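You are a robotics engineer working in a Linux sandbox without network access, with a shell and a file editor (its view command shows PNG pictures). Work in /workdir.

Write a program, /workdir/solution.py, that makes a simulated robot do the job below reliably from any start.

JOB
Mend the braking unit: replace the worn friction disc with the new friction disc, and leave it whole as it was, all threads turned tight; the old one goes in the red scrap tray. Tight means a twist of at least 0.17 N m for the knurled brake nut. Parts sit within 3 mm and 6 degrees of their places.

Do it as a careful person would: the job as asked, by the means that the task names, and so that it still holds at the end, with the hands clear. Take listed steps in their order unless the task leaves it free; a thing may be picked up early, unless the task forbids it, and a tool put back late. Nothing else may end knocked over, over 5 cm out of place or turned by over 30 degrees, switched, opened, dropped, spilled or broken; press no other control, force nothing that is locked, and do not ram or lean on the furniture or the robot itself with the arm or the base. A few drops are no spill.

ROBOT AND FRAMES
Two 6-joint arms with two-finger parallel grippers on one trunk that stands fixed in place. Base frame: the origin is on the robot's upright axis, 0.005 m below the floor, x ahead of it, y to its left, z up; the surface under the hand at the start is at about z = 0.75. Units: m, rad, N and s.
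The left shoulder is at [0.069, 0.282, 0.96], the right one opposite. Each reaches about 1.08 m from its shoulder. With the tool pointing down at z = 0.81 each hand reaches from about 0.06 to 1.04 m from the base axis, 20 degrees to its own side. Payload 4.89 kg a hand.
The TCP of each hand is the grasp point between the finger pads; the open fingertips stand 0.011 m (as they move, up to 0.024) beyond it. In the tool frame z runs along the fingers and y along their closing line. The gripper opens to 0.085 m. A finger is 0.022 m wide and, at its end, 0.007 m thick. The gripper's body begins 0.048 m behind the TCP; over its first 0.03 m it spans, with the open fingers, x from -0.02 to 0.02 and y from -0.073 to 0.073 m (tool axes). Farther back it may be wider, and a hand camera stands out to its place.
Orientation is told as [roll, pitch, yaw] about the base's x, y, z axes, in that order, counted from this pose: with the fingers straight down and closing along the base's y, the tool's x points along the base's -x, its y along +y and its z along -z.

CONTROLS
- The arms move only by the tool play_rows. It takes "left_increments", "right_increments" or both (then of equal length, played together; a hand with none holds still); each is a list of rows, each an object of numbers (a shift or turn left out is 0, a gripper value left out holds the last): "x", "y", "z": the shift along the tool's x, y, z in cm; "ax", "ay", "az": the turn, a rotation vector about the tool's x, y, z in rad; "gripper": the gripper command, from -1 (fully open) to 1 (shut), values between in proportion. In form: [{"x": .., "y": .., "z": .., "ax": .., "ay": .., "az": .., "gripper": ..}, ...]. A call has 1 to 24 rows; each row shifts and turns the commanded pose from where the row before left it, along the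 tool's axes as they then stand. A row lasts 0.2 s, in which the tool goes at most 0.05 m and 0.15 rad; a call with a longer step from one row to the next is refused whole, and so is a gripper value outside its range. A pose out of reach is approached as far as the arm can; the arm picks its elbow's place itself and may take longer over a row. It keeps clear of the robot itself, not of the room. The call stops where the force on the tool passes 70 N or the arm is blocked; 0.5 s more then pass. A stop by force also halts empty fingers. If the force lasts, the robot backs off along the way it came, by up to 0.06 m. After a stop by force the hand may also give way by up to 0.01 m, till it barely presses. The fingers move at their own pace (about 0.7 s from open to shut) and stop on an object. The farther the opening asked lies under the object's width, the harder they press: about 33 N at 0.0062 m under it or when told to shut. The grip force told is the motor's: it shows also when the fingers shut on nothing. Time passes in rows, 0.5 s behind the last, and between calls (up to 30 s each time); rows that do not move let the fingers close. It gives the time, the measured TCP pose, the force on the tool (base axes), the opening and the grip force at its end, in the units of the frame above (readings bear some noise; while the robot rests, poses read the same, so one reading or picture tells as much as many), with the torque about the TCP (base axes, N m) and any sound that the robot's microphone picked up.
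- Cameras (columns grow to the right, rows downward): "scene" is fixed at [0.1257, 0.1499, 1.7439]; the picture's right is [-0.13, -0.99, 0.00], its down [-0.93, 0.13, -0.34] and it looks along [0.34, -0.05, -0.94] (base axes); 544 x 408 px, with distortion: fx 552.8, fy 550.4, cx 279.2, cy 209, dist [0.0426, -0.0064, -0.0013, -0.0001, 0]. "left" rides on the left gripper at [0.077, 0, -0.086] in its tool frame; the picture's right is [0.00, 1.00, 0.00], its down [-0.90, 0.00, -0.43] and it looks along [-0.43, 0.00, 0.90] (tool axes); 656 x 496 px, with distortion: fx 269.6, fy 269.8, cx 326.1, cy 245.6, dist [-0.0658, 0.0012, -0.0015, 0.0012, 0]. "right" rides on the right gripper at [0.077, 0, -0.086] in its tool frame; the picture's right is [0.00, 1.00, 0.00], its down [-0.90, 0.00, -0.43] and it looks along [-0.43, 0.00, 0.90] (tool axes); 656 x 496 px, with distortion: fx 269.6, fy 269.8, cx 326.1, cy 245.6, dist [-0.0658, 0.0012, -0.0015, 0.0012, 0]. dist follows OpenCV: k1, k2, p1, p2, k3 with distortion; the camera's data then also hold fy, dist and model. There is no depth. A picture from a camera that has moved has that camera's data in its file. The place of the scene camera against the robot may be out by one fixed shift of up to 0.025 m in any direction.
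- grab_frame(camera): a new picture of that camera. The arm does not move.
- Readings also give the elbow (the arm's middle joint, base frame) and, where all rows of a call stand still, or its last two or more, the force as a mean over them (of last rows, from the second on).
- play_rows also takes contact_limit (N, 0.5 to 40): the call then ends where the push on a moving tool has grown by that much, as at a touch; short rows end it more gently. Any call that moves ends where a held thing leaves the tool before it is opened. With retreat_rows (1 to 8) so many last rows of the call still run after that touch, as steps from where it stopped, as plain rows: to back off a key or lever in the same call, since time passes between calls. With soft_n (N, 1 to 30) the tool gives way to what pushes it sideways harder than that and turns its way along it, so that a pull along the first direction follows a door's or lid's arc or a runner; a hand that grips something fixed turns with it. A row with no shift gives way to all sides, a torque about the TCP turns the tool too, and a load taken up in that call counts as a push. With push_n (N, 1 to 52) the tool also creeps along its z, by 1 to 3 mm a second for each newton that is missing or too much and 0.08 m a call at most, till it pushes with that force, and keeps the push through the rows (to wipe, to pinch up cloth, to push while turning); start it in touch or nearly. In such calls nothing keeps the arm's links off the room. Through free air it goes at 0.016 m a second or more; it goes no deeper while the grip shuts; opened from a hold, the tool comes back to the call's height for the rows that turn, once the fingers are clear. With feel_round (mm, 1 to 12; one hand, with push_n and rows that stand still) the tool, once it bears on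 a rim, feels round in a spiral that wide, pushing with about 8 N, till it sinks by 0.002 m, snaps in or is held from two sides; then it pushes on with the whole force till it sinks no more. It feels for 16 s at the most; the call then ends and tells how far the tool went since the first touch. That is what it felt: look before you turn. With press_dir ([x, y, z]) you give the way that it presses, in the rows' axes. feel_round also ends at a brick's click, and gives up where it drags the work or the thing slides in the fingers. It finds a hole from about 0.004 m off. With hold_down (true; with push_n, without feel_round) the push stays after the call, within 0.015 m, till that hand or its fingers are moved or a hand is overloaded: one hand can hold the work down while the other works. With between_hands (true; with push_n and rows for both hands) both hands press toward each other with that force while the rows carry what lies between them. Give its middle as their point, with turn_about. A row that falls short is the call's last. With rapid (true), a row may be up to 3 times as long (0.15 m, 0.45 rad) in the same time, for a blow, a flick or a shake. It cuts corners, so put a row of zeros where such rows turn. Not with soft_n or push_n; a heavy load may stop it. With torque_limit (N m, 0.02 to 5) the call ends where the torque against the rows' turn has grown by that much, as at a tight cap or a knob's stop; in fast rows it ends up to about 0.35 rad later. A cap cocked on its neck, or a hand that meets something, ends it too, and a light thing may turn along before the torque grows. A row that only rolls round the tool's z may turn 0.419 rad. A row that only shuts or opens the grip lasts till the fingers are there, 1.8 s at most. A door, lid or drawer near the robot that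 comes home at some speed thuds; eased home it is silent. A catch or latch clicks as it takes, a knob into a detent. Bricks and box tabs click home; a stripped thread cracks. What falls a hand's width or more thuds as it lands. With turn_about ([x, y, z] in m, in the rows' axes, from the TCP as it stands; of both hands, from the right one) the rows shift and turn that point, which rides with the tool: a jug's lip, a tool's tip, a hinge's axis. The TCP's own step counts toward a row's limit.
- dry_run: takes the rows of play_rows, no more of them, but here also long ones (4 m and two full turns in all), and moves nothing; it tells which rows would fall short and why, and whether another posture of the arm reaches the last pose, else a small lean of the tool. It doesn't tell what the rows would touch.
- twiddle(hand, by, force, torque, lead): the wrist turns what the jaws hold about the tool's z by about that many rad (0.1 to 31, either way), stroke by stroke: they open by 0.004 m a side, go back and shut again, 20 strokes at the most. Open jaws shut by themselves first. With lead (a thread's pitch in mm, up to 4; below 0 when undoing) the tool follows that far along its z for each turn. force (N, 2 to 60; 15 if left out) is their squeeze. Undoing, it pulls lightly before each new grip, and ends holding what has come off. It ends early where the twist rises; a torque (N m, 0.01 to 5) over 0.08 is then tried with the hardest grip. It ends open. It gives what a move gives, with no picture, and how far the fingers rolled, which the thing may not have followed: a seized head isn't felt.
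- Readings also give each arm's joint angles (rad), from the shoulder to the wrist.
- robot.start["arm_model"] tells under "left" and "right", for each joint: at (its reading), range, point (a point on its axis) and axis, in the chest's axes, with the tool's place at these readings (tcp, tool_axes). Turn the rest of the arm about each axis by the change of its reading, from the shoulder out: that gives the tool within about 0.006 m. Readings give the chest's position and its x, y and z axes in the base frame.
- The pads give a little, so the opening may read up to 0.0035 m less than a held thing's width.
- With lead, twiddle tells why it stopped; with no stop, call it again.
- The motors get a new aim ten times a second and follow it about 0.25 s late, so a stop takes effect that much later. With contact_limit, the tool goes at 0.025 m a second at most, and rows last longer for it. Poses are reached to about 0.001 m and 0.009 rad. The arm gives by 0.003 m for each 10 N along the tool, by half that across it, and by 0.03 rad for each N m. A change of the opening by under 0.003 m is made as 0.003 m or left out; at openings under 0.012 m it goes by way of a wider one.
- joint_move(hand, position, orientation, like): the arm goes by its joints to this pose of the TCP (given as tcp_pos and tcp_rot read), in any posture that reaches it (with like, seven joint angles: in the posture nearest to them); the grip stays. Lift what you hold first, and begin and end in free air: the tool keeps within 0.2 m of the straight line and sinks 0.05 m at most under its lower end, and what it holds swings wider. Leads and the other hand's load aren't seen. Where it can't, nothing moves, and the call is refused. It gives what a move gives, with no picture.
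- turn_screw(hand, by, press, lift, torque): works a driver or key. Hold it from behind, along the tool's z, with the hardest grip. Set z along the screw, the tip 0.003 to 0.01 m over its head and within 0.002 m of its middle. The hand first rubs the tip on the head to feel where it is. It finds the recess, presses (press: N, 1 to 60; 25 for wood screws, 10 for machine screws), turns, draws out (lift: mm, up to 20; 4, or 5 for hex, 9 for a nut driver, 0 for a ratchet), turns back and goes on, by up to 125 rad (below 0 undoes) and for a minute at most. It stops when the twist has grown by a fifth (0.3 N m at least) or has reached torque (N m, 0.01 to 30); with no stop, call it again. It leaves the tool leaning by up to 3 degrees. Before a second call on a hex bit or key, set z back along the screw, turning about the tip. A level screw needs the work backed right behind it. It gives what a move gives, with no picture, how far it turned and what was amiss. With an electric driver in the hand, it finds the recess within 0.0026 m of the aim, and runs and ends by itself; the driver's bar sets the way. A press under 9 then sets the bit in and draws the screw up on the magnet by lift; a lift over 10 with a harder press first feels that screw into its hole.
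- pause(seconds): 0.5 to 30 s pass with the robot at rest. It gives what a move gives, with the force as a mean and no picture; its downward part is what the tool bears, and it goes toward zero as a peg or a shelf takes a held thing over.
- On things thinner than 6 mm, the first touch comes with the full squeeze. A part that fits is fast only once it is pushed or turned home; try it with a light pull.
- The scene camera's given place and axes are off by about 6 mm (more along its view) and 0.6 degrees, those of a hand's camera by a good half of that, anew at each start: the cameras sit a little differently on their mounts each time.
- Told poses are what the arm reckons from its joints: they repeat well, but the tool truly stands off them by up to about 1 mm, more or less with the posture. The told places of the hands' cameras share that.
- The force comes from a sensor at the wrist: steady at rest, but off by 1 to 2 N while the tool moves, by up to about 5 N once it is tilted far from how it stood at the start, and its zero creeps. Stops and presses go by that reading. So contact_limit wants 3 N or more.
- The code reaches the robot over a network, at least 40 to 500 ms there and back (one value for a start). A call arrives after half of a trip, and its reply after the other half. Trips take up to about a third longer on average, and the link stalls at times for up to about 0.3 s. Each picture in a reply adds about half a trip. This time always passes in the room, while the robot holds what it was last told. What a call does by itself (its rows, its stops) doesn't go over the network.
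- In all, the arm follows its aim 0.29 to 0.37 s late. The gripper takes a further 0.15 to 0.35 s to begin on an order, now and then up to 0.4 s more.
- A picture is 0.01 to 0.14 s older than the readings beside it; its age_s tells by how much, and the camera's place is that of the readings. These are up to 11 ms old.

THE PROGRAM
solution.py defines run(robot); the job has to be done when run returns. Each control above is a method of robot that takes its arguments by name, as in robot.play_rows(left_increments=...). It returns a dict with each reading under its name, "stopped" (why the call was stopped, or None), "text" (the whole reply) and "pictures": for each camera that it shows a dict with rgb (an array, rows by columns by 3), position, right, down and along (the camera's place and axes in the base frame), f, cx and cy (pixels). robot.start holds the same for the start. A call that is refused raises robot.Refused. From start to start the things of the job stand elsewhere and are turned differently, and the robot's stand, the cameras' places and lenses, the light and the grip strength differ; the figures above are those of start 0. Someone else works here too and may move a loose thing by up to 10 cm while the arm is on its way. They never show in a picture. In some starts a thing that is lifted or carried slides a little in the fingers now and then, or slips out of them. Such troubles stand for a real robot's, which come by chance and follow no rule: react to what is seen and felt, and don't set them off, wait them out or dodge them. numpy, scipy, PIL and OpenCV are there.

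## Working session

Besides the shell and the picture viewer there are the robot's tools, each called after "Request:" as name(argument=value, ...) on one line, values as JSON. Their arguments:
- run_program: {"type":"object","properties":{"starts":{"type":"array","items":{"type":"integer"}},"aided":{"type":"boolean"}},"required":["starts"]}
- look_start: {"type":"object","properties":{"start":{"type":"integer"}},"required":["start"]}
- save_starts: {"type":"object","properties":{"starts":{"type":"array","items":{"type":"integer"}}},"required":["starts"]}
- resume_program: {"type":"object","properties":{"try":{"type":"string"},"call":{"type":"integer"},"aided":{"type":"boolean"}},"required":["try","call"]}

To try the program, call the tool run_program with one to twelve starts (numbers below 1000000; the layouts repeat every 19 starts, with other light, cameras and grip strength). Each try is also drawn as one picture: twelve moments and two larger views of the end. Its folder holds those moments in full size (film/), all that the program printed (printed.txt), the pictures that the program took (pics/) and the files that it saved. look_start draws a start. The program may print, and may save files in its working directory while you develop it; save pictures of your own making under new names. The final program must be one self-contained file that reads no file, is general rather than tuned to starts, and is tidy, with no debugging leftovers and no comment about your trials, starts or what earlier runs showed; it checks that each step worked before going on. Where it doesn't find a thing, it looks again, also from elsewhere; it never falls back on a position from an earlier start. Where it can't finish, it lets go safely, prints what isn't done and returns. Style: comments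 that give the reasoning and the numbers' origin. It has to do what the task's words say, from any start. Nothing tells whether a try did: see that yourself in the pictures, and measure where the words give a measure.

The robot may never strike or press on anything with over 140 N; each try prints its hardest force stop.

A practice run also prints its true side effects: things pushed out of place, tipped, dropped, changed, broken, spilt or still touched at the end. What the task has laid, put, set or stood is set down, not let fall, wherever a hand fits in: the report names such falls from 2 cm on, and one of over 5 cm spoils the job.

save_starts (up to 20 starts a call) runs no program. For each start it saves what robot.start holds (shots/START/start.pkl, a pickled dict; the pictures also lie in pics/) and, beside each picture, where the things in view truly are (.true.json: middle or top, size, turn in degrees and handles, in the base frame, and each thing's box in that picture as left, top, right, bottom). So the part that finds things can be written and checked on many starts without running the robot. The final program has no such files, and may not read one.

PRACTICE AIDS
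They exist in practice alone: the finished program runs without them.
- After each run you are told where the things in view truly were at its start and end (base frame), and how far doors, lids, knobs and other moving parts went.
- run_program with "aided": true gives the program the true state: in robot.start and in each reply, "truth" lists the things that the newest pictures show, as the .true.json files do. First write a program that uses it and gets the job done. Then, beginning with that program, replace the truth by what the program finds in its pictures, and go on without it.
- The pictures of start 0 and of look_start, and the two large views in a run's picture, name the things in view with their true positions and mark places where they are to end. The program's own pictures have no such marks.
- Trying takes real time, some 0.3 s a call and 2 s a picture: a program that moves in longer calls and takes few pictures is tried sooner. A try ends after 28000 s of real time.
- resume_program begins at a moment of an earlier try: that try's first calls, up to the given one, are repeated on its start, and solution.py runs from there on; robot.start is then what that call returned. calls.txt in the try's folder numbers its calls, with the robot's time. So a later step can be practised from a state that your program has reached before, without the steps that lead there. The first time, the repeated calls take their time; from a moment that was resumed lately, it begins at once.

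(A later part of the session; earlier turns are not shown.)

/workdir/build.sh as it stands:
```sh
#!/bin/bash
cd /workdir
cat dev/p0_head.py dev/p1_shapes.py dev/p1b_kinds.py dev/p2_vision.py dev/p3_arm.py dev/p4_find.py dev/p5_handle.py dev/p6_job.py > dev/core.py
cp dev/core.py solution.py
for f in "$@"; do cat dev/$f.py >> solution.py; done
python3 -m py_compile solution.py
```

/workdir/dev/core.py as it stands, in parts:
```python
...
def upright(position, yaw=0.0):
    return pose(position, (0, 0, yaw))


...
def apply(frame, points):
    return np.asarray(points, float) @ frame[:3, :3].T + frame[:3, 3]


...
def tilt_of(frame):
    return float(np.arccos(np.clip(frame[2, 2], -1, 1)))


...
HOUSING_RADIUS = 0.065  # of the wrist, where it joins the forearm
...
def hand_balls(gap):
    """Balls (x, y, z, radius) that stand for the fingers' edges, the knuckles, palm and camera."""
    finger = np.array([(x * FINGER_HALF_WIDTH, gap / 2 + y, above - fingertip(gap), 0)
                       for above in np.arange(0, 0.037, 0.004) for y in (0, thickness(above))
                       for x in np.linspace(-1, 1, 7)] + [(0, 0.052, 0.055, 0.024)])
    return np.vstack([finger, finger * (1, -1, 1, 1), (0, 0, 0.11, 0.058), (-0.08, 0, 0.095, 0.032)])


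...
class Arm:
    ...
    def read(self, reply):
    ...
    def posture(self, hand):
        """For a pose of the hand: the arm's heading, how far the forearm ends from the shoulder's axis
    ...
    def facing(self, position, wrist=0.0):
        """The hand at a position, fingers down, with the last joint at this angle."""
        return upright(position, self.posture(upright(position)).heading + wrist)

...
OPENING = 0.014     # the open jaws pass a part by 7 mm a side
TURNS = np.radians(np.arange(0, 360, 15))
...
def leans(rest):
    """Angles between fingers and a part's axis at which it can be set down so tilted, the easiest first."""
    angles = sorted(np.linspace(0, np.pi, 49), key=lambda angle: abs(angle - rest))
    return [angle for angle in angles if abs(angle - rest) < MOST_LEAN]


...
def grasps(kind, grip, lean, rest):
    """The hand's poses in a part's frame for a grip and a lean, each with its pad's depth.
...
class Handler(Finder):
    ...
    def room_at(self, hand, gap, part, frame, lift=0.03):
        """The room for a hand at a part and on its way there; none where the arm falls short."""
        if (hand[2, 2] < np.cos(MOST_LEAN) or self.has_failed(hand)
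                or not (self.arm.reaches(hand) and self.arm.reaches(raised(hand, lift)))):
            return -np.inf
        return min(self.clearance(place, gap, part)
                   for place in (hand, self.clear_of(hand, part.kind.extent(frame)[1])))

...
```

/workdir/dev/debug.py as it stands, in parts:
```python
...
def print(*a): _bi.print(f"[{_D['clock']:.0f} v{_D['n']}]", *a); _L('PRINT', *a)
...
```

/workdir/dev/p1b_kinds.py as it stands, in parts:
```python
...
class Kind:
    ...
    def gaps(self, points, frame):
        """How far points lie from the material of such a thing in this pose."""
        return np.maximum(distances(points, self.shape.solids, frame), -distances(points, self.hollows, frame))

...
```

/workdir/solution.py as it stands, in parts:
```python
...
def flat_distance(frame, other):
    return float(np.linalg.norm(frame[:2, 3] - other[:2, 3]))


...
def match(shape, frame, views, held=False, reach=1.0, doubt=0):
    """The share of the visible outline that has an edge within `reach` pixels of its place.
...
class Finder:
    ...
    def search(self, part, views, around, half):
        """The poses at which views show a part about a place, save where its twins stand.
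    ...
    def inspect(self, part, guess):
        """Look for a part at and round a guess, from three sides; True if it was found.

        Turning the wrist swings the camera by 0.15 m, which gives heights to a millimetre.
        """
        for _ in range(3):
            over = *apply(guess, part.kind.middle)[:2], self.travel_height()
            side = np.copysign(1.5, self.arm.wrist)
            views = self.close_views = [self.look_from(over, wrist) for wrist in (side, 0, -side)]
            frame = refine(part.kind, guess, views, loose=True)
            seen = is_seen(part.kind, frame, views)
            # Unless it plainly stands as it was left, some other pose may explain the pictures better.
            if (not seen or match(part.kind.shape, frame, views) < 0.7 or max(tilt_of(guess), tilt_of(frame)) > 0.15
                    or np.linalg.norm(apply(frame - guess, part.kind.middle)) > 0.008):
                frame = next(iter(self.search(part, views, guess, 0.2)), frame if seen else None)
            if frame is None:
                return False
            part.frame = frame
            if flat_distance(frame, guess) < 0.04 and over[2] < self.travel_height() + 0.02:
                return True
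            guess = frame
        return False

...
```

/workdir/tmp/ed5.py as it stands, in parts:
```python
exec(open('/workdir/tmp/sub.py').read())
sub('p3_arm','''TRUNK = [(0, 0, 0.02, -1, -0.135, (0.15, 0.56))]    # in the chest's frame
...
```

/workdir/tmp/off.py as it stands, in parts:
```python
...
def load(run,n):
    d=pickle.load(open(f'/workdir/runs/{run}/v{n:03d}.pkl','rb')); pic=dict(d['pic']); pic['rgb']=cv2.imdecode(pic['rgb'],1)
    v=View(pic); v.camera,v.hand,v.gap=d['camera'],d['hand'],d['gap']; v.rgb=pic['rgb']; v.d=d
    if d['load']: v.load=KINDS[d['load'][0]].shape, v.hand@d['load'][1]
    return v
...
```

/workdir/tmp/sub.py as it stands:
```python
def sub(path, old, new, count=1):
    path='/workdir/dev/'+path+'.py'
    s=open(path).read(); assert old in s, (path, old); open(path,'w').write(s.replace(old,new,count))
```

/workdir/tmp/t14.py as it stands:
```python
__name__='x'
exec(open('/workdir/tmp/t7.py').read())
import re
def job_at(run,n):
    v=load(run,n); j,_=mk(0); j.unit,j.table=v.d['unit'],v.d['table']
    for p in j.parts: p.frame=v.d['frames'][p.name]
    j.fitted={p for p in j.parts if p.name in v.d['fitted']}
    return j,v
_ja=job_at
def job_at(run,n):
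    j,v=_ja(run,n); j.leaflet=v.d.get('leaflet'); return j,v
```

```bash
cd /workdir && cat tmp/lg.sh; cat tmp/hist.py; echo; grep -v "^\[[0-9]*\]    \." runs/034_start5001/log.txt | awk -F'[][]' '$2>1290 && $2<2100' | grep -v "  view" | cut -c1-230; echo ------; grep -v "^\[[0-9]*\]    \." runs/034_start5033/log.txt | awk -F'[][]' '$2>1570 && $2<6240' | grep -v "  view\|DETOUR" | cut -c1-260 | (head -40; echo ...; tail -40)
```

```text
#!/bin/bash
# lg.sh run t0 t1
awk -F'[][]' -v a=$2 -v b=$3 '$2>=a && $2<=b' /workdir/runs/$1/log.txt | grep -v '\. held' | sed -e "s/play_rows {'left_increments': /rows{/" -e 's/   \. //' -e 's/the commanded pose.*//' -e 's/(left hand)//' | cut -c1-${4:-230}
import sys,pickle,glob,numpy as np
run=sys.argv[1]; names=sys.argv[2:]
last={}
for f in sorted(glob.glob(f'/workdir/runs/{run}/v*.pkl')):
    d=pickle.load(open(f,'rb'))
    for t in d['truth'] or []:
        if 'centre' in t and any(n in t['name'] for n in names):
            c=np.array(t['centre'])
            if t['name'] not in last or np.linalg.norm(c-last[t['name']][0])>0.003:
                print(f[-8:-4],round(d['clock']),t['name'],c,t.get('yaw'),t.get('tilt'),t.get('size'),'| last seen before', last.get(t['name'],(0,0))[1])
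            last[t['name']]=(c,f[-8:-4])

[1298] grip the pressure plate slid False [ 0.0069  0.0002 -0.0309] y-149.8 t0.0 q [0.72] ERR [-0.3  0.2  0.4] yaw 0.4 truetilt 0
[1298] unit True [0.4408 0.1066 0.7383] y-165.5 t0.0 q [0.85] ERR [-0.2 -0.4  1.3] yaw 0.5 truetilt 0
[1313] seated the pressure plate True [0.68] ERR [-0.2  0.6  0.3] yaw 0.5 truetilt 0
[1313] === done fit the pressure plate real 1310
[1317] unit True [0.4409 0.1064 0.7383] y-165.5 t0.0 q [0.81] ERR [-0.1 -0.6  1.3] yaw 0.5 truetilt 0
[1317] rise nut 1 None [0.02]
[1331] inspect nut 1 True [ 0.487  -0.0559  0.738 ] y-31.9 t0.0 [0.97, 0.89, 0.96] ERR [0.  0.1 1. ] yaw -0.0 truetilt 0
[1331] grasp nut 1 [0.     0.     0.0338] y0.0 t0.0 0.02 hand [ 0.487  -0.0559  0.7718] y-31.9 t0.0 room 0.0107
[1340] PRINT fit and tighten nut 1: nut 1 has been moved
[1353] unit True [0.441  0.1065 0.7383] y-165.5 t0.0 q [0.79] 
[1353] rise nut 1 None [0.02]
[1367] search nut 1 [('[ 0.5741 -0.0811  0.7644] y-20.6 t180.0', [0.82, 0.85, 0.87], '')]
[1396] search nut 1 [('[ 0.5744 -0.0812  0.7651] y180.0 t180.0', [0.83, 0.87, 0.96], '')]
[1396] inspect nut 1 True [ 0.5744 -0.0812  0.7651] y180.0 t180.0 [0.83, 0.87, 0.96] 
[1420] grasp nut 1 [-0.0115 -0.0115 -0.0106] y-135.0 t142.5 0.013 hand [ 0.5599 -0.0738  0.7758] y-27.2 t37.5 room 0.0121
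[1436] placing nut 1 191 hand [ 0.4248 -0.0664  0.7646] y124.0 t52.5 part [ 0.4306 -0.075   0.7479] y-101.0 t90.0
[1451] grip nut 1 slid False [ 0.0067 -0.     -0.0184] y135.0 t142.5 q [0.85] ERR [-0.2  0.4  0.5] yaw -0.0 truetilt 90
[1478] search nut 1 [('[ 0.4302 -0.0755  0.7488] y-101.0 t90.0', [0.83, 0.9, 0.71], 'ERR [-0.4 -0.2  1.8] yaw 0.0 truetilt 90')]
[1478] inspect nut 1 True [ 0.4302 -0.0755  0.7488] y-101.0 t90.0 [0.83, 0.9, 0.71] ERR [-0.4 -0.2  1.8] yaw 0.0 truetilt 90
[1501] grasp nut 1 [-0.0118 -0.012   0.02  ] y45.6 t90.0 0.02 hand [ 0.4415 -0.0919  0.7657] y-55.4 t0.0 room 0.0046
[1517] placing nut 1 177 hand [ 0.3386 -0.0251  0.7641] y152.0 t0.0 part [ 0.3562 -0.0345  0.7479] y106.3 t90.0
[1528] grip nut 1 slid False [-0.0206  0.0002 -0.0162] y-45.6 t90.0 q [0.88] ERR [ 0.7 -0.3  1. ] yaw -0.0 truetilt 90
[1554] search nut 1 [('[ 0.3564 -0.0342  0.7488] y101.6 t90.0', [0.81, 0.86, 0.67], 'ERR [-0.1 -0.1  1.8] yaw -0.0 truetilt 90')]
[1554] inspect nut 1 True [ 0.3564 -0.0342  0.7488] y101.6 t90.0 [0.81, 0.86, 0.67] ERR [-0.1 -0.1  1.8] yaw -0.0 truetilt 90
[1575] grasp nut 1 [-0.0113 -0.0138  0.0268] y-129.4 t52.5 0.02 hand [ 0.3327 -0.0217  0.7667] y-27.8 t37.5 room 0.0036
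[1591] placing nut 1 173 hand [ 0.4054 -0.0763  0.7651] y122.2 t52.5 part [ 0.415  -0.0915  0.7383] y-108.4 t0.0
[1595] PRINT fit and tighten nut 1: nut 1 has slipped out of the fingers
[1608] unit True [0.441  0.1065 0.7383] y-165.5 t0.0 q [0.87] ERR [-0.  -0.5  1.3] yaw 0.5 truetilt 0
[1608] rise nut 1 None [0.09]
[1622] search nut 1 []
[1622] inspect nut 1 False
[1647] search nut 1 []
[1666] search nut 1 []
[1685] search nut 1 []
[1704] search nut 1 []
[1720] search nut 1 []
[1739] search nut 1 [('[0.4234 0.0529 0.7896] y124.8 t52.1', [0.64, 0.55], '')]
[1766] search nut 1 []
[1766] inspect nut 1 False
[1792] search nut 1 [('[0.4351 0.1134 0.7576] y143.6 t120.6', [0.71, 0.65], '')]
[1820] search nut 1 []
[1820] inspect nut 1 False
[1850] search nut 1 []
[1869] search nut 1 []
[1882] search nut 1 []
[1897] search nut 1 []
[1911] search nut 1 []
[1930] search nut 1 []
[1944] search nut 1 []
[1963] search nut 1 [('[ 0.614  -0.1537  0.7644] y134.0 t128.8', [0.7, 0.71], ''), ('[ 0.6097 -0.1683  0.7711] y90.8 t130.4', [0.68, 0.7], '')]
[1986] search nut 1 []
[1986] inspect nut 1 False
[2014] search nut 1 []
[2014] inspect nut 1 False
[2041] search nut 1 [('[ 0.541  -0.203   0.7618] y143.7 t153.7', [0.57, 0.63], ''), ('[ 0.759  -0.0845  0.77  ] y143.5 t148.9', [0.82, 0.71], '')]
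[2068] search nut 1 []
[2068] inspect nut 1 False
[2068] DETOUR 0.12 [ 0.7513 -0.084   0.9181] [ 0.7513 -0.084   0.9181] None
[2089] DETOUR 0.12 [ 0.7513 -0.084   0.9181] [ 0.7513 -0.084   0.9181] None
[2094] DETOUR 0.12 [ 0.7513 -0.084   0.9181] [ 0.7513 -0.084   0.9181] None
[2099] search nut 1 []
[2099] inspect nut 1 False
[2099] PRINT fit and tighten nut 1: nut 1 is not to be seen
------
[1588] PRINT HARNESS drop ('nut 2', True) hand from unit [-0.015 -0.166  0.156]
[1588] PRINT fit and tighten nut 2: nut 2 has slipped out of the fingers
[1600] unit True [0.3745 0.0561 0.741 ] y-74.9 t0.0 q [0.88] ERR [ 0.5  0.1 -0. ] yaw 0.1 truetilt 0
[1600] rise nut 2 None [0.07]
[1613] search nut 2 [('[ 0.4081 -0.0824  0.7673] y0.0 t180.0', [0.74, 0.82, 0.81], ''), ('[ 0.5219 -0.0402  0.7509] y-50.4 t90.0', [0.71, 0.8, 0.71], '')]
[1643] search nut 2 [('[ 0.4084 -0.0824  0.7666] y0.0 t180.0', [0.78, 0.82, 0.91], ''), ('[ 0.5222 -0.0402  0.7506] y-0.5 t90.0', [0.81, 0.89, 0.78], '')]
[1643] inspect nut 2 True [ 0.4084 -0.0824  0.7666] y0.0 t180.0 [0.78, 0.82, 0.91] 
[1682] grasp nut 2 [-0.0141 -0.0081 -0.0106] y-150.0 t142.5 0.013 hand [ 0.3941 -0.0746  0.7772] y-28.4 t37.5 room 0.0036
[1698] placing nut 2 138 hand [ 0.3696 -0.1391  0.7668] y115.5 t52.5 part [ 0.374  -0.1484  0.7506] y-94.5 t90.0
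[1711] grip nut 2 slid False [ 0.0064 -0.     -0.018 ] y150.0 t142.5 q [0.91] 
[1737] search nut 2 [('[ 0.3747 -0.1485  0.7502] y-95.5 t88.3', [0.87, 0.89, 0.86], '')]
[1737] inspect nut 2 True [ 0.3747 -0.1485  0.7502] y-95.5 t88.3 [0.87, 0.89, 0.86] 
[1777] grasp nut 2 [-0.0143 -0.0089  0.02  ] y32.1 t90.0 0.02 hand [ 0.3834 -0.1659  0.7676] y-63.5 t1.7 room 0.0035
[1792] placing nut 2 133 hand [ 0.4241 -0.0996  0.7679] y152.3 t0.0 part [ 0.4417 -0.1089  0.7506] y120.3 t90.0
[1803] grip nut 2 slid False [-0.0201  0.0002 -0.0173] y-32.1 t90.0 q [0.88] 
[1828] search nut 2 [('[ 0.5222 -0.0404  0.7507] y126.5 t90.0', [0.92, 0.94, 0.75], ''), ('[ 0.4415 -0.1092  0.7509] y109.7 t90.0', [0.73, 0.91, 0.68], '')]
[1856] search nut 2 [('[ 0.5229 -0.0405  0.7513] y112.5 t90.0', [0.94, 0.84, 0.94], ''), ('[ 0.4426 -0.1091  0.7515] y104.4 t90.0', [0.9, 0.74, 0.81], '')]
[1856] inspect nut 2 True [ 0.5229 -0.0405  0.7513] y112.5 t90.0 [0.94, 0.84, 0.94] 
[1896] grasp nut 2 [-0.0011  0.0168  0.02  ] y-86.2 t90.0 0.02 hand [ 0.5408 -0.0316  0.7682] y26.3 t0.1 room 0.0043
[1911] placing nut 2 137 hand [ 0.3283 -0.1031  0.7674] y145.5 t0.0 part [ 0.3448 -0.1144  0.7506] y-128.3 t90.0
[1928] grip nut 2 slid False [-0.0204  0.0002 -0.0168] y86.2 t90.0 q [0.83] ERR [ 0.6 -0.6  1.2] yaw -0.0 truetilt 90
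[1952] search nut 2 [('[ 0.441  -0.1087  0.7513] y-155.7 t90.0', [0.94, 0.93, 0.93], ''), ('[ 0.3434 -0.1142  0.7512] y-117.2 t90.0', [0.65, 0.89, 0.79], '')]
[1980] search nut 2 [('[ 0.3441 -0.1145  0.7511] y-145.1 t90.0', [0.89, 0.77, 0.8], ''), ('[ 0.4414 -0.109   0.7509] y-147.0 t90.0', [0.58, 0.88, 0.84], '')]
[2008] search nut 2 [('[ 0.441  -0.1088  0.7512] y-155.2 t90.0', [0.94, 0.97, 0.9], ''), ('[ 0.3434 -0.1143  0.751 ] y-139.9 t89.0', [0.89, 0.95, 0.79], '')]
[2008] inspect nut 2 False
[2033] search nut 2 [('[ 0.4407 -0.1092  0.7512] y-137.9 t90.0', [0.83, 0.68], ''), ('[ 0.3436 -0.1155  0.7479] y-141.6 t90.0', [0.63, 0.56], '')]
[2061] search nut 2 [('[ 0.3442 -0.1146  0.7509] y-155.8 t90.0', [0.96, 0.8, 0.75], ''), ('[ 0.4414 -0.1091  0.7509] y-147.8 t90.0', [0.61, 0.91, 0.68], '')]
[2089] search nut 2 [('[ 0.4411 -0.1087  0.7513] y-140.9 t90.0', [0.92, 0.94, 0.92], ''), ('[ 0.3435 -0.1142  0.7513] y-167.8 t90.0', [0.67, 0.95, 0.77], '')]
[2117] search nut 2 [('[ 0.3444 -0.1146  0.751 ] y-139.7 t90.0', [0.91, 0.8, 0.82], ''), ('[ 0.4415 -0.109   0.751 ] y-145.7 t90.0', [0.66, 0.91, 0.71], '')]
[2117] inspect nut 2 False
[2145] search nut 2 [('[ 0.4411 -0.1087  0.751 ] y-120.3 t90.0', [0.98, 1.0, 0.94], ''), ('[ 0.3433 -0.1144  0.751 ] y-127.1 t90.0', [0.69, 0.91, 0.65], '')]
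[2173] search nut 2 [('[ 0.3442 -0.1147  0.7511] y-122.5 t90.0', [0.92, 0.75, 0.82], ''), ('[ 0.4415 -0.1091  0.751 ] y-108.0 t90.0', [0.58, 0.89, 0.71], '')]
[2202] search nut 2 [('[ 0.4411 -0.1088  0.751 ] y-129.8 t90.0', [0.94, 0.97, 0.92], ''), ('[ 0.3434 -0.1143  0.751 ] y-115.2 t90.0', [0.68, 0.91, 0.75], '')]
[2202] inspect nut 2 False
[2226] search nut 2 [('[ 0.3447 -0.1146  0.7498] y-138.2 t90.0', [0.74, 0.84], ''), ('[ 0.4426 -0.1094  0.7495] y-114.0 t95.3', [0.75, 0.65], ''), ('[0.6088 0.0615 0.7743] y-115.5 t90.0', [0.65, 0.56], '')]
[2251] search nut 2 [('[ 0.4413 -0.1088  0.7511] y-133.9 t90.0', [0.95, 0.89, 0.94], ''), ('[ 0.3436 -0.1144  0.751 ] y-117.1 t90.0', [0.65, 0.91, 0.74], '')]
[2279] search nut 2 [('[ 0.3442 -0.1147  0.751 ] y-140.7 t90.0', [0.79, 0.77, 0.93], ''), ('[ 0.4415 -0.1091  0.751 ] y-145.8 t90.0', [0.74, 0.89, 0.58], '')]
[2308] search nut 2 [('[ 0.441  -0.1089  0.7513] y-143.4 t90.0', [0.89, 0.95, 0.94], ''), ('[ 0.3434 -0.1144  0.7514] y-127.4 t90.0', [0.75, 0.93, 0.65], '')]
[2308] inspect nut 2 False
[2336] search nut 2 [('[ 0.3442 -0.1148  0.7512] y-141.1 t92.7', [0.88, 0.92, 0.91], ''), ('[ 0.4415 -0.1092  0.7506] y-154.5 t90.0', [0.71, 0.91, 0.69], '')]
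...
[5476] inspect nut 2 False
[5503] search nut 2 [('[ 0.4418 -0.1079  0.7517] y-80.2 t90.0', [0.97, 0.95, 0.89], ''), ('[ 0.3443 -0.1129  0.7524] y-118.1 t90.0', [0.93, 0.85, 0.88], '')]
[5530] search nut 2 [('[ 0.3441 -0.1147  0.7509] y-70.2 t90.0', [0.78, 0.76, 0.92], ''), ('[ 0.4413 -0.109   0.751 ] y-85.8 t90.0', [0.67, 0.89, 0.65], '')]
[5557] search nut 2 [('[ 0.4411 -0.1085  0.7512] y-84.7 t90.0', [0.92, 0.97, 0.92], ''), ('[ 0.3434 -0.1141  0.7513] y-61.9 t90.0', [0.79, 0.91, 0.66], '')]
[5557] inspect nut 2 False
[5581] search nut 2 []
[5598] search nut 2 [('[ 0.3465 -0.1146  0.7469] y-79.6 t90.0', [0.98, 0.9], ''), ('[ 0.4452 -0.1092  0.7466] y-94.2 t90.0', [0.76, 0.95], '')]
[5624] search nut 2 [('[ 0.4412 -0.1088  0.7508] y-62.8 t90.0', [0.95, 0.94, 0.92], ''), ('[ 0.3433 -0.1144  0.751 ] y-84.1 t90.0', [0.82, 0.87, 0.75], '')]
[5651] search nut 2 [('[ 0.344  -0.1148  0.7505] y-81.3 t90.0', [0.82, 0.82, 0.92], ''), ('[ 0.4414 -0.1091  0.7506] y-65.0 t90.0', [0.7, 0.89, 0.55], '')]
[5678] search nut 2 [('[ 0.4409 -0.1088  0.7512] y-89.5 t90.0', [0.86, 0.95, 1.0], ''), ('[ 0.3434 -0.1142  0.7511] y-78.4 t90.0', [0.76, 0.9, 0.69], '')]
[5678] inspect nut 2 False
[5706] search nut 2 [('[ 0.3441 -0.1148  0.7511] y-108.2 t90.0', [0.84, 0.75, 0.92], ''), ('[ 0.4414 -0.1091  0.7509] y-67.8 t90.0', [0.69, 0.88, 0.6], '')]
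[5733] search nut 2 [('[ 0.4411 -0.1087  0.751 ] y-112.8 t90.0', [0.91, 0.97, 0.94], ''), ('[ 0.3434 -0.1143  0.751 ] y-96.5 t90.0', [0.75, 0.87, 0.72], '')]
[5762] search nut 2 [('[ 0.3442 -0.1146  0.7511] y-134.1 t90.0', [0.84, 0.8, 0.91], ''), ('[ 0.4414 -0.109   0.7511] y-104.9 t90.0', [0.86, 0.91, 0.62], '')]
[5762] inspect nut 2 False
[5789] search nut 2 []
[5802] search nut 2 []
[5816] search nut 2 [('[ 0.4434 -0.1103  0.7493] y-136.8 t90.0', [0.64, 0.59], '')]
[5840] search nut 2 [('[ 0.3439 -0.1146  0.7507] y-143.7 t90.0', [0.78, 0.8, 0.94], ''), ('[ 0.4413 -0.1091  0.7508] y-147.1 t90.0', [0.69, 0.89, 0.7], '')]
[5870] search nut 2 [('[ 0.4411 -0.1087  0.7513] y-148.3 t90.0', [0.94, 0.97, 0.94], ''), ('[ 0.3433 -0.1144  0.7512] y-141.1 t90.0', [0.7, 0.89, 0.7], '')]
[5899] search nut 2 [('[ 0.3442 -0.1147  0.7511] y-147.2 t90.0', [0.78, 0.78, 0.91], ''), ('[ 0.4414 -0.1091  0.7512] y-139.2 t90.0', [0.64, 0.91, 0.63], '')]
[5899] inspect nut 2 False
[5925] search nut 2 []
[5945] search nut 2 [('[ 0.3433 -0.1152  0.7489] y-132.0 t90.0', [0.85, 0.91], ''), ('[ 0.4409 -0.1093  0.7479] y-128.6 t90.0', [0.7, 0.65], '')]
[5968] search nut 2 [('[ 0.441  -0.1088  0.7514] y-162.9 t90.0', [0.95, 0.97, 0.94], ''), ('[ 0.3433 -0.1143  0.7512] y-146.8 t88.1', [0.86, 0.88, 0.69], '')]
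[5996] search nut 2 [('[ 0.4412 -0.109   0.7509] y-150.5 t89.7', [0.73, 0.95, 0.84], ''), ('[ 0.3441 -0.1147  0.7509] y-163.2 t90.0', [0.93, 0.77, 0.83], '')]
[5996] inspect nut 2 True [ 0.4412 -0.109   0.7509] y-150.5 t89.7 [0.73, 0.95, 0.84] 
[6037] grasp nut 2 [-0.0104  0.0167  0.0298] y121.8 t45.0 0.02 hand [ 0.4152 -0.0948  0.7707] y-28.7 t44.7 room 0.0025
[6052] placing nut 2 130 hand [ 0.4097 -0.3394  0.7703] y108.6 t45.0 part [ 0.416  -0.3584  0.741 ] y-13.2 t0.0
[6063] grip nut 2 slid True [ 0.0086 -0.0001 -0.0454] y-121.8 t36.8 q [0.94] 
[6063] placing nut 2 130 hand [ 0.4083 -0.1784  0.7825] y100.5 t36.8 part [ 0.412  -0.1984  0.741 ] y-21.3 t0.0
[6095] search nut 2 [('[ 0.4111 -0.1938  0.7402] y-18.5 t0.0', [0.96, 0.89, 0.96], ''), ('[ 0.3436 -0.1151  0.7507] y-19.1 t90.0', [0.92, 0.89, 0.98], '')]
[6095] inspect nut 2 True [ 0.4111 -0.1938  0.7402] y-18.5 t0.0 [0.96, 0.89, 0.96] 
[6095] grasp nut 2 [0.     0.     0.0338] y-30.0 t0.0 0.02 hand [ 0.4111 -0.1938  0.774 ] y-48.5 t0.0 room 0.0102
[6136] grip nut 2 slid False [ 0.0006  0.0001 -0.0345] y30.0 t0.0 q [0.86] ERR [ 0.8 -0.8 -0.3] yaw 0.0 truetilt 0
[6136] unit True [0.3742 0.0563 0.741 ] y-74.9 t0.0 q [0.89] ERR [ 0.2  0.3 -0. ] yaw 0.1 truetilt 0
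[6233] unit True [0.3741 0.0559 0.741 ] y-74.8 t0.0 q [0.83] ERR [ 0.1 -0.1 -0. ] yaw 0.2 truetilt 0
[6233] rise nut 2 -0.04 [0.97]
[6233] PRINT nut 2 is down and holds 0.23 N m
[6233] === done fit and tighten nut 2 real 7083
```

```bash
cd /workdir && python3 - <<'E'
import pickle,numpy as np
for run,ns in (('034_start5001',range(112,200)),('034_start5033',range(146,612))):
    last=None
    for n in ns:
        d=pickle.load(open(f'runs/{run}/v{n:03d}.pkl','rb'))
        for t in d['truth'] or []:
            if t['name']=='knurled brake nut' and 'centre' in t:
                key=(tuple(np.round(t['centre'],2)),round(t['tilt'],-1))
                last=last or {}
                last.setdefault(key,[]).append(n)
    for k,v in last.items(): print(run,np.array(k[0]),k[1],len(v),v[:14])
E
grep -c "out of reach" runs/034*/log.txt
```

```text
034_start5001 [ 0.49 -0.06  0.75] 0 4 [112, 113, 114, 115]
034_start5001 [0.66 0.35 0.75] 0 41 [112, 130, 136, 138, 142, 143, 144, 145, 146, 147, 148, 149, 151, 154]
034_start5001 [ 0.44 -0.09  0.78] 90 1 [126]
034_start5001 [ 0.44 -0.09  0.75] 90 5 [127, 128, 129, 130, 131]
034_start5001 [0.74 0.36 0.75] 0 34 [130, 136, 137, 138, 142, 143, 144, 145, 146, 147, 148, 149, 151, 154]
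034_start5001 [ 0.34 -0.03  0.78] 90 1 [132]
034_start5001 [ 0.34 -0.03  0.75] 90 5 [133, 134, 135, 136, 137]
034_start5001 [0.15 0.12 0.06] 180 1 [150]
034_start5033 [0.41 0.07 0.84] 0 13 [149, 179, 232, 252, 304, 359, 440, 501, 553, 590, 609, 610, 611]
034_start5033 [ 0.41 -0.08  0.75] 180 1 [149]
034_start5033 [ 0.53 -0.03  0.75] 90 2 [149, 179]
034_start5033 [ 0.43 -0.1   0.75] 90 4 [179, 182, 232, 440]
034_start5033 [ 0.33 -0.11  0.78] 90 1 [182]
034_start5033 [ 0.33 -0.11  0.75] 90 7 [304, 440, 553, 608, 609, 610, 611]
034_start5033 [ 0.41 -0.19  0.75] 0 1 [608]
034_start5033 [0.35 0.08 0.88] 0 1 [609]
034_start5033 [0.35 0.08 0.84] 0 2 [610, 611]
runs/034_start4997/log.txt:0
runs/034_start4998/log.txt:0
runs/034_start5001/log.txt:0
runs/034_start5002/log.txt:0
runs/034_start5004/log.txt:0
runs/034_start5005/log.txt:0
runs/034_start5006/log.txt:0
runs/034_start5007/log.txt:0
runs/034_start5014/log.txt:0
runs/034_start5015/log.txt:0
runs/034_start5033/log.txt:0
runs/034_start5052/log.txt:0
```

```bash
cd /workdir && ./build.sh && cat > tmp/t56.py <<'E'
exec(open('/workdir/tmp/t14.py').read())
for run,n,k in (('034_start5001',130,0),('034_start5033',None,1),('033_start169',None,2)):
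    log=open(f'runs/{run}/log.txt').read()
    t={'034_start5001':1501,'034_start5033':1777,'033_start169':1252}[run]
    n=[int(m[1]) for m in re.finditer(r"view v(\d+)",log.split(f'[{t}] grasp')[0])][-1]
    j,v=job_at(run,n); p=j.nuts[k]; print(run,n,f2(p.frame),'axis',np.degrees(np.arctan2(p.frame[1,2],p.frame[0,2])),'heading',np.degrees(j.arm.posture(j.arm.facing(p.frame[:3,3])).heading))
    level=np.arctan2(p.frame[2,1],p.frame[2,0]+1e-3); res=[]
    for grip in p.kind.grips:
        for lean in leans(0):
            for (g,d),turn in product(grasps(p.kind,grip,lean,0),TURNS):
                h=p.frame@upright((0,0,0),level+turn)@g
                r=j.room_at(h,grip.width+OPENING,p,p.frame)
                if r>-0.02:
                    b=hand_balls(grip.width+OPENING); hs=j.arm.posture(h).housing
                    res.append((round(r,4),round(np.degrees(lean),1),grip.width,round(np.degrees(tilt_of(h)),1),'fing',round(float(np.min(j.gaps(apply(h,b[:,:3]),p)-b[:,3])),4),'hous',np.round(j.gaps(hs,p)-HOUSING_RADIUS,4).tolist()))
    for r in sorted(res,reverse=True)[:5]: print('   ',r)
E
python3 tmp/t56.py; bash tmp/lg.sh 034_start5001 1575 1600; bash tmp/lg.sh 034_start4998 150 700 | grep -v "rows{\|  view" | cut -c1-200; cat dev/p1b_kinds.py
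```

```text
034_start5001 130 [ 0.4302 -0.0755  0.7488] y-101.0 t90.0 axis -55.377479303890816 heading -40.72723924118816
034_start5033 168 [ 0.3747 -0.1485  0.7502] y-95.5 t88.3 axis -63.476114521106965 heading -49.134293679955185
033_start169 20 [ 0.3761 -0.153   0.7588] y115.2 t90.0 axis -63.39260969672777 heading -49.31191638711924
[1575] rows{13} [0.3855, 0.1309, 1.0586] [0.0, 0.005, -0.415] F [-0.1, 0.3, 0.8] Tz -0.01 gap 0.0705 0.0 q6 -0.002 
[1575]   view v136 ['fetch', 'look_for_room']
[1575] grasp nut 1 [-0.0113 -0.0138  0.0268] y-129.4 t52.5 0.02 hand [ 0.3327 -0.0217  0.7667] y-27.8 t37.5 room 0.0036
[1578] rows{1} [0.3856, 0.1308, 1.0586] [0.0, 0.005, -0.415] F [-0.1, 0.4, 0.7] Tz -0.01 gap 0.0343 0.0 q6 -0.002 
[1581] rows{7} [0.3129, -0.0117, 1.0586] [-0.002, -0.656, -0.485] F [1.1, 1.8, 2.1] Tz -0.22 gap 0.0343 0.0 q6 0.325 
[1584] rows{10} [0.3132, -0.0118, 0.7948] [-0.002, -0.653, -0.485] F [0.7, 0.7, 2.0] Tz -0.11 gap 0.0343 0.1 q6 0.325 
[1584]   view v137 ['fetch', 'pick']
[1588] rows{8, 'contact_limit': 8} [0.3329, -0.0213, 0.7661] [-0.002, -0.653, -0.485] F [0.9, 1.6, 2.1] Tz -0.19 gap 0.0343 0.0 q6 0.305 
[1589] rows{1} [0.3329, -0.0212, 0.766] [-0.002, -0.653, -0.485] F [0.4, 1.5, 2.3] Tz -0.15 gap 0.0192 34.3 q6 0.305 
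[1591] rows{4, 'contact_limit': 20} [0.3325, -0.021, 0.7774] [-0.002, -0.653, -0.485] F [1.0, 1.3, 1.2] Tz -0.19 gap 0.0192 33.8 q6 0.305 
[1591] placing nut 1 173 hand [ 0.4054 -0.0763  0.7651] y122.2 t52.5 part [ 0.415  -0.0915  0.7383] y-108.4 t0.0
[1594] rows{5} [0.3327, -0.0213, 0.8879] [-0.002, -0.653, -0.485] F [0.7, 0.9, 1.3] Tz -0.15 gap 0.0192 33.4 q6 0.305 
[1595] rows{24} [0.34, -0.0272, 0.8873] [-0.262, -0.621, -0.124] F [0.3, 1.2, 0.9] Tz -0.13 gap 0.0 25.4 q6 0.571 ['heard: thud, thud', 'stopped in row 4 : the held thing left the tool; 
[1595] PRINT fit and tighten nut 1: nut 1 has slipped out of the fingers
[1597] rows{1} [0.3398, -0.0272, 0.8873] [-0.262, -0.623, -0.126] F [0.4, 1.2, 1.6] Tz -0.15 gap 0.0119 0.0 q6 0.567 
[1600] rows{6, 'contact_limit': 15} [0.3395, -0.027, 0.9205] [-0.262, -0.623, -0.126] F [0.2, 1.5, 1.4] Tz -0.16 gap 0.0119 0.0 q6 0.567 
[155] PRINT HARNESS drop ('the cover', False) hand from unit [ 0.069 -0.21   0.218]
[155] PRINT take the cover off: the cover has slipped out of the fingers
[170] unit True [0.4017 0.3568 0.7537] y-39.4 t0.0 q [0.95] ERR [ 0.7 -0.2  0.7] yaw 0.6 truetilt 0
[170] seated the cover False [0.16] ERR [-122.3   60.8   43.7] yaw 72.6 truetilt 153
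[185] search the cover [('[0.5206 0.3158 0.8413] y-12.5 t153.6', [0.84, 0.85, 0.94], 'ERR [ 0.2 -0.4  1.1] yaw -80.5 truetilt 153')]
[228] search the cover [('[0.5209 0.3164 0.8412] y-18.8 t153.6', [0.84, 0.92, 1.0], 'ERR [0.4 0.2 1. ] yaw -86.8 truetilt 153')]
[228] inspect the cover True [0.5209 0.3164 0.8412] y-18.8 t153.6 [0.84, 0.92, 1.0] ERR [0.4 0.2 1. ] yaw -86.8 truetilt 153
[228] grasp the cover [-0.0121  0.0515 -0.0124] y-1.5 t123.7 0.0025 hand [0.5416 0.2792 0.875 ] y-128.4 t46.9 room 0.0362
[274] placing the cover 125 hand [0.4534 0.2083 0.8194] y-34.5 t33.7 part [0.4345 0.1591 0.806 ] y-32.9 t90.0
[287] PRINT take the cover off: the cover has slipped out of the fingers
[317] unit True [0.4013 0.3572 0.7537] y-39.4 t0.0 q [0.96] ERR [0.3 0.2 0.7] yaw 0.6 truetilt 0
[317] seated the cover False [0.06] ERR [-69.7 202.2  36.7] yaw -78.4 truetilt 90
[331] search the cover [('[0.4428 0.1913 0.8066] y52.0 t90.0', [0.93, 0.89, 0.81], 'ERR [0.6 0.3 0.6] yaw 13.0 truetilt 90')]
[360] search the cover [('[0.4427 0.1914 0.8066] y-28.6 t90.0', [0.63, 0.96, 0.97], 'ERR [0.6 0.6 0.6] yaw -67.6 truetilt 90')]
[360] inspect the cover True [0.4427 0.1914 0.8066] y-28.6 t90.0 [0.63, 0.96, 0.97] ERR [0.6 0.6 0.6] yaw -67.6 truetilt 90
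[360] grasp the cover [-0.0166  0.0069  0.088 ] y-22.5 t90.0 0.026 hand [0.498  0.1229 0.8246] y-51.1 t0.0 room 0.0488
[392] placing the cover 127 hand [0.3361 0.037  0.8241] y158.5 t0.0 part [0.4178 0.0049 0.806 ] y-179.0 t90.0
[402] grip the cover slid True [-0.088   0.0001 -0.0187] y22.4 t90.2 q [0.82] ERR [ 0.4 -0.1  0.4] yaw -67.6 truetilt 90
[402] placing the cover 127 hand [0.336  0.0371 0.8249] y158.5 t0.2 part [0.4178 0.0048 0.806 ] y-179.0 t90.0
[428] search the cover [('[0.4161 0.002  0.8065] y140.4 t89.7', [0.83, 0.87, 0.77], 'ERR [-0.7  0.8  0.8] yaw 72.4 truetilt 90')]
[428] inspect the cover True [0.4161 0.002  0.8065] y140.4 t89.7 [0.83, 0.87, 0.77] ERR [-0.7  0.8  0.8] yaw 72.4 truetilt 90
[459] grasp the cover [-0.0116 -0.0038  0.0984] y-161.8 t37.5 0.026 hand [0.3246 0.0379 0.8193] y-21.4 t52.2 room 0.003
[476] placing the cover 143 hand [0.5008 0.1653 0.8517] y149.9 t37.5 part [0.5113 0.1592 0.7532] y-48.3 t0.0
[489] grip the cover slid False [ 0.0498 -0.0011 -0.0856] y160.7 t37.5 q [0.58] ERR [-0.9  0.9  1.2] yaw 20.7 truetilt 1
[513] inspect the cover True [0.5129 0.1584 0.7535] y-69.3 t0.0 [0.97, 0.97, 0.95] ERR [-0.1  0.4  0.5] yaw -0.3 truetilt 0
[513] grasp the cover [0.    0.    0.096] y60.0 t0.0 0.026 hand [0.5129 0.1584 0.8495] y-9.3 t0.0 room 0.0737
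[528] placing the cover 144 hand [0.5116 0.1591 0.8491] y-15.1 t0.0 part [0.5113 0.1592 0.7532] y-75.1 t0.0
[530] PRINT take the cover off: the cover has slipped out of the fingers
[545] unit True [0.4013 0.3571 0.7537] y-39.4 t0.0 q [0.94] ERR [0.3 0.1 0.7] yaw 0.6 truetilt 0
[545] seated the cover False [0.03] ERR [-111.7  199.1   43.7] yaw 28.6 truetilt 0
[558] search the cover [('[0.5129 0.1585 0.7537] y-67.8 t0.0', [0.97, 0.97, 0.95], 'ERR [-0.1  0.5  0.7] yaw 0.2 truetilt 0')]
[558] inspect the cover True [0.5129 0.1585 0.7537] y-67.8 t0.0 [0.97, 0.97, 0.95] ERR [-0.1  0.5  0.7] yaw 0.2 truetilt 0
[558] grasp the cover [0.    0.    0.096] y60.0 t0.0 0.026 hand [0.5129 0.1585 0.8497] y-7.8 t0.0 room 0.0739
[591] placing the cover 107 hand [0.7149 0.0192 0.849 ] y-21.4 t0.0 part [0.7153 0.0191 0.7532] y-81.4 t0.0
[598] grip the cover slid False [ 0.0006  0.     -0.0958] y-60.3 t0.0 q [0.95] ERR [-0.3 -0.2  0.4] yaw -0.3 truetilt 0
[606] === done take the cover off real 681
[608] DETOUR 0.02 [0.7152 0.0197 0.8819] [0.4013 0.3571 0.8994] None
[614] unit True [0.4015 0.3571 0.7537] y-39.4 t0.0 q [0.98] ERR [0.5 0.1 0.7] yaw 0.6 truetilt 0
[614] === done find the nuts real 687
[624] unit True [0.4013 0.357  0.7537] y-39.4 t0.0 q [0.94] ERR [0.3 0.  0.7] yaw 0.6 truetilt 0
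[624] rise nut 1 -0.34 [0.91]


def ramp(values, low, high):
    return np.clip((values - low) / (high - low), 0, 1)


def shares(colours):
    """Red, green and blue as shares of their sum, which light and shade leave alone."""
    return colours / (colours.sum(-1, keepdims=True) + 15)


# How likely a colour is to be a thing's.  The limits are wide, since the colours shift from start
# to start; colours only propose and veto, and outlines decide.

def red(colours):
    r, g, b = np.moveaxis(shares(colours), -1, 0)
    return ramp(r - np.maximum(g, b), 0.06, 0.14) * ramp(g - b, 0.16, 0.1)


def golden(colours):
    r, g, b = np.moveaxis(shares(colours), -1, 0)
    return ramp(np.minimum(r, g) - b, 0.01, 0.07)


def grey(colours):
    r, g, b = np.moveaxis(shares(colours), -1, 0)
    return ramp(r - b, 0.14, 0.08)


# A line along which the jaws can take a part: across its axis, or off that through a wall.
Grip = namedtuple("Grip", "width height slope offset", defaults=(0, 0))


class Kind:
    """What a thing looks like, and how it can be held.

    rounds, marks: outlines that do not, and that do, show its turn; period: the turn after which
    it looks the same; colour, radius, middle: colour, size and height of its bulk; grips: the
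    best first; rests: the tilts at which it stays put; hollows: what is cut out of its solids.
    """

    def __init__(self, rounds, marks, solids, period, colour, radius, middle,
                 grips=(), rests=(0,), hollows=(), shape=Shape):
        self.rounds = Shape(rounds, solids) if rounds else None
        self.shape = shape(rounds + marks, solids)
        self.height = max(solid[4] for solid in solids)
        self.period, self.colour, self.radius, self.middle = period, colour, radius, middle * UP
        self.grips, self.rests, self.hollows = grips, rests, hollows

    def gaps(self, points, frame):
        """How far points lie from the material of such a thing in this pose."""
        return np.maximum(distances(points, self.shape.solids, frame), -distances(points, self.hollows, frame))

    def extent(self, frame):
        """The heights of the lowest and the highest point of such a thing in this pose."""
        heights = [apply(frame, (x, y, z))[2] + side * radius * np.sin(tilt_of(frame))
                   for x, y, radius, *ends in self.shape.solids for z in ends[:2] for side in (-1, 1)]
        return min(heights), max(heights)


STUDS = on_circle(0.037, 3)
HEXAGON = on_circle(0.0083, 6)      # the shaft's corners point at the studs

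# Heights over the table at which each part's foot sits in the unit.
COVER_SEAT, DISC_SEAT, PLATE_SEAT, NUT_SEAT = 0.043, 0.066, 0.075, 0.081
STUD_TOP = 0.090
NUT_WIDTH = 0.020
THREAD, PITCH = 0.006, 0.001        # a nut runs six turns, and then stands on the stud's point
TRAY_FLOOR = 0.004
STANDS, LIES, HEADSTAND = 0.0, np.pi / 2, np.pi
ON_KNOB = 2.68          # upside down, the cover rests on its knob and its shoulder

COVER_TOP = [ring(0.0523, 0.0705, REDDER, count=72),
             *[polygon(rectangle(0.025, 0.0045, y), 0.0722, GREENER) for y in (-0.03, 0.03)]]
COVER = Kind([COVER_TOP[0], flank(0.0525, 0, 0.07, REDDER, 12), ring(0.0523, 0.0005, REDDER, facing=-1),
              flank(0.0133, 0.073, 0.091, DARKER, 14), ring(0.0128, 0.072, DARKER, count=24, facing=-1)],
             COVER_TOP[1:],
             [(0, 0, 0.0523, 0.0005, 0.0705), (0, 0, 0.0128, 0.07, 0.092)],
             np.pi, red, 0.0525, 0.05, [Grip(0.026, 0.0825), Grip(0.0025, 0.005, offset=0.0512)],
             (STANDS, LIES, ON_KNOB), [(0, 0, 0.05, -1, 0.068)])
NUT = Kind([ring(0.0097, 0.0254, count=32), ring(0.0032, 0.026, DARKER, count=20),
            flank(0.0096, 0.014, 0.026, YELLOWER), ring(0.0096, 0.0145, count=20, facing=-1),
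            flank(0.0065, 0, 0.014, YELLOWER, 7), ring(0.0064, 0, count=24, facing=-1),
            ring(0.0032, 0, DARKER, count=20, facing=-1)], [],
           [(0, 0, 0.0065, 0, 0.015), (0, 0, 0.0096, 0.0145, 0.0254), (0, 0, 0.003, 0.02, 0.026)],
           None, golden, 0.011, 0.015, [Grip(NUT_WIDTH, 0.02), Grip(0.026, 0.013, LIES), Grip(0.013, 0.004)],
           (STANDS, LIES, HEADSTAND))
PLATE = Kind([ring(0.0429, 0.006), ring(0.0154, 0.018, count=36), ring(0.0206, 0.018, count=24),
              ring(0.021, 0.006, count=24, facing=-1), ring(0.0429, 0, facing=-1), ring(0.0154, 0, facing=-1)],
             [ring(0.0036, z, at=stud, count=12, facing=way) for stud in STUDS for z, way in ((0.006, 1), (0, -1))],
             [(0, 0, 0.043, 0, 0.006), (0, 0, 0.0206, 0.006, 0.018)],
             2 * np.pi / 3, grey, 0.043, 0.006, [Grip(0.042, 0.012), Grip(0.031, 0.003, offset=0.0275)],
             (STANDS, HEADSTAND), [(0, 0, 0.0154, -1, 1)])
TRAY = Kind([], [polygon(rectangle(0.07, 0.06), 0.025, REDDER, 0.006),
                 polygon(rectangle(0.069, 0.059), 0.005, REDDER, 0.006, facing=-1)],    # its foot is rounded
            [(0, 0, 0, 0, 0.025, (0.07, 0.06))],
            np.pi, red, 0.068, 0.02, hollows=[(0, 0, 0, TRAY_FLOOR, 1, (0.067, 0.057))], shape=Box)

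# The leaflet leans on a stand.  Its frame lies in its face, in the middle one of three red pictures.
LEAFLET_SLOPE, PICTURE_HEIGHT = 0.98, 0.076
LEAFLET = Kind([], [polygon(np.add(rectangle(0.21, 0.158), (0.022, 0.073)), 0, REDDER, 0.01)],
               [(0.022, 0.073, 0, -0.16, 0, (0.21, 0.158))], 2 * np.pi, red, 0.037, 0)


def disc_kind(colour, lining, hub):
    return Kind([ring(0.0289, 0.009, lining), ring(0.0289, 0.0005, lining, facing=-1),
                 ring(0.0141, 0.02, hub, count=36), flank(0.014, 0.009, 0.02, hub),
                 ring(0.0141, 0, hub, count=36, facing=-1), ring(0.0077, 0, count=24, facing=-1)],
                [polygon(HEXAGON, 0.02, DARKER, 0.0014)],
                [(0, 0, 0.029, 0.0005, 0.009), (0, 0, 0.014, 0.009, 0.02)],
                np.pi / 3, colour, 0.029, 0.008, [Grip(0.028, 0.0145), Grip(0.058, 0.0045)],
                (STANDS, LIES, HEADSTAND))


NEW_DISC = disc_kind(golden, YELLOWER, BLUER)
WORN_DISC = disc_kind(grey, ANY, ANY)


# What is fixed to the unit, for the hand to keep off: base, flange, body, armature, shaft, studs.
UNIT_SOLIDS = [(0, 0, 0.005, 0, 0.016, (0.07, 0.06)), (0, 0, 0.02, 0, COVER_SEAT, (0.035, 0.035)),
               (0, 0, 0.0486, 0, 0.06), (0, 0, 0.0425, 0, DISC_SEAT), (0, 0, 0.008, 0, 0.086),
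               *[(*stud, 0.0045, 0, STUD_TOP) for stud in STUDS]]


def unit_kind(disc, plate, nuts):
    """The open unit, with or without disc and plate, and with nuts on the studs listed."""
    flange = [(x * np.cos(a) - y * np.sin(a), x * np.sin(a) + y * np.cos(a))
              for a in np.arange(4) * np.pi / 2 for x, y in ((0.0552, -0.041), (0.0552, 0.041))]
    rounds = [ring(0.0486, 0.0593, YELLOWER)]
    marks = [polygon(flange, 0.0415, DARKER, 0.009)]
    marks += [ring(0.0038, 0.0158, DARKER, bolt, 12) for bolt in rectangle(0.0657, 0.0557)]
    solids = [(0, 0, 0.055, 0.012, 0.041), (0, 0, 0.0486, 0.041, 0.0593), (0, 0, 0.0425, 0.06, 0.066)]
    if plate:
        rounds += [ring(0.043, NUT_SEAT), ring(0.0155, PLATE_SEAT + PLATE.height, DARKER)]
        solids += [(0, 0, 0.043, PLATE_SEAT, NUT_SEAT), (0, 0, 0.021, NUT_SEAT, 0.086)]
    else:
        rounds += [ring(0.0425, DISC_SEAT, BLUER)]
        solids += [(*stud, 0.0045, DISC_SEAT, STUD_TOP) for stud in STUDS]
    if disc:
        marks += [polygon(HEXAGON, DISC_SEAT + NEW_DISC.height, DARKER, 0.0014)]
    else:
        marks += [ring(0.0032, 0.0844, count=24)]   # the bright end of the shaft
    for stud in STUDS[sorted(nuts)]:
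        marks += [ring(0.0033, NUT_SEAT + NUT.height, DARKER, stud, 24)]
        solids += [(*stud, 0.01, NUT_SEAT, NUT_SEAT + NUT.height)]
    return Kind(rounds, marks, solids, np.pi, grey, 0.043, NUT_SEAT if plate else DISC_SEAT)
```

```bash
cd /workdir && python3 - <<'E'
exec(open('/workdir/tmp/sub.py').read())
sub('p4_find','''                frame = next(iter(self.search(part, views, guess, 0.2)), frame if seen else None)
''','''                found = self.search(part, views, guess, 0.2)
                near = [other for other in found    # of two stray nuts, keep to the one that is looked at
                        if flat_distance(other, guess) < 0.04 and match(part.kind.shape, other, views) > 0.7]
                frame = next(chain(near, found), frame if seen else None)
''')
E
./build.sh; awk 'length>120' solution.py; python3 -m pyflakes solution.py 2>/dev/null; cat > tmp/t57.py <<'E'
exec(open('/workdir/tmp/t14.py').read())
run='034_start5033'; log=open(f'runs/{run}/log.txt').read()
for t in (1828,1952,2061,2089):
    ns=[int(m[1]) for m in re.finditer(r"view v(\d+)",log.split(f'[{t}] search')[0])][-3:]
    j,v=job_at(run,ns[0]); p=j.nuts[1]; p.handled=True
    vs=[load(run,n) for n in ns]; it=iter(vs); j.look_from=lambda *a: next(it)
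    g=min(j.search(p,vs,v.hand,0.2),key=lambda f:flat_distance(f,v.hand))
    print(t,ns,f2(g),j.inspect(p,g),f2(p.frame))
E
python3 tmp/t57.py; md5sum solution.py
```

```text
1828 [171, 172, 173] [ 0.4415 -0.1092  0.7509] y115.3 t90.0 True [ 0.4415 -0.1092  0.7509] y132.9 t90.0
1952 [183, 184, 185] [ 0.3434 -0.1142  0.7512] y-130.0 t90.0 True [ 0.3435 -0.1142  0.7511] y-116.5 t90.0
2061 [194, 195, 196] [ 0.4414 -0.1091  0.7509] y-145.2 t89.8 True [ 0.4414 -0.109   0.751 ] y-168.2 t90.0
2089 [197, 198, 199] [ 0.3435 -0.1142  0.7513] y-152.4 t90.0 True [ 0.3435 -0.1142  0.7513] y-149.9 t90.0
9fa93e6c065a6032557d92dac60cb228  solution.py
```

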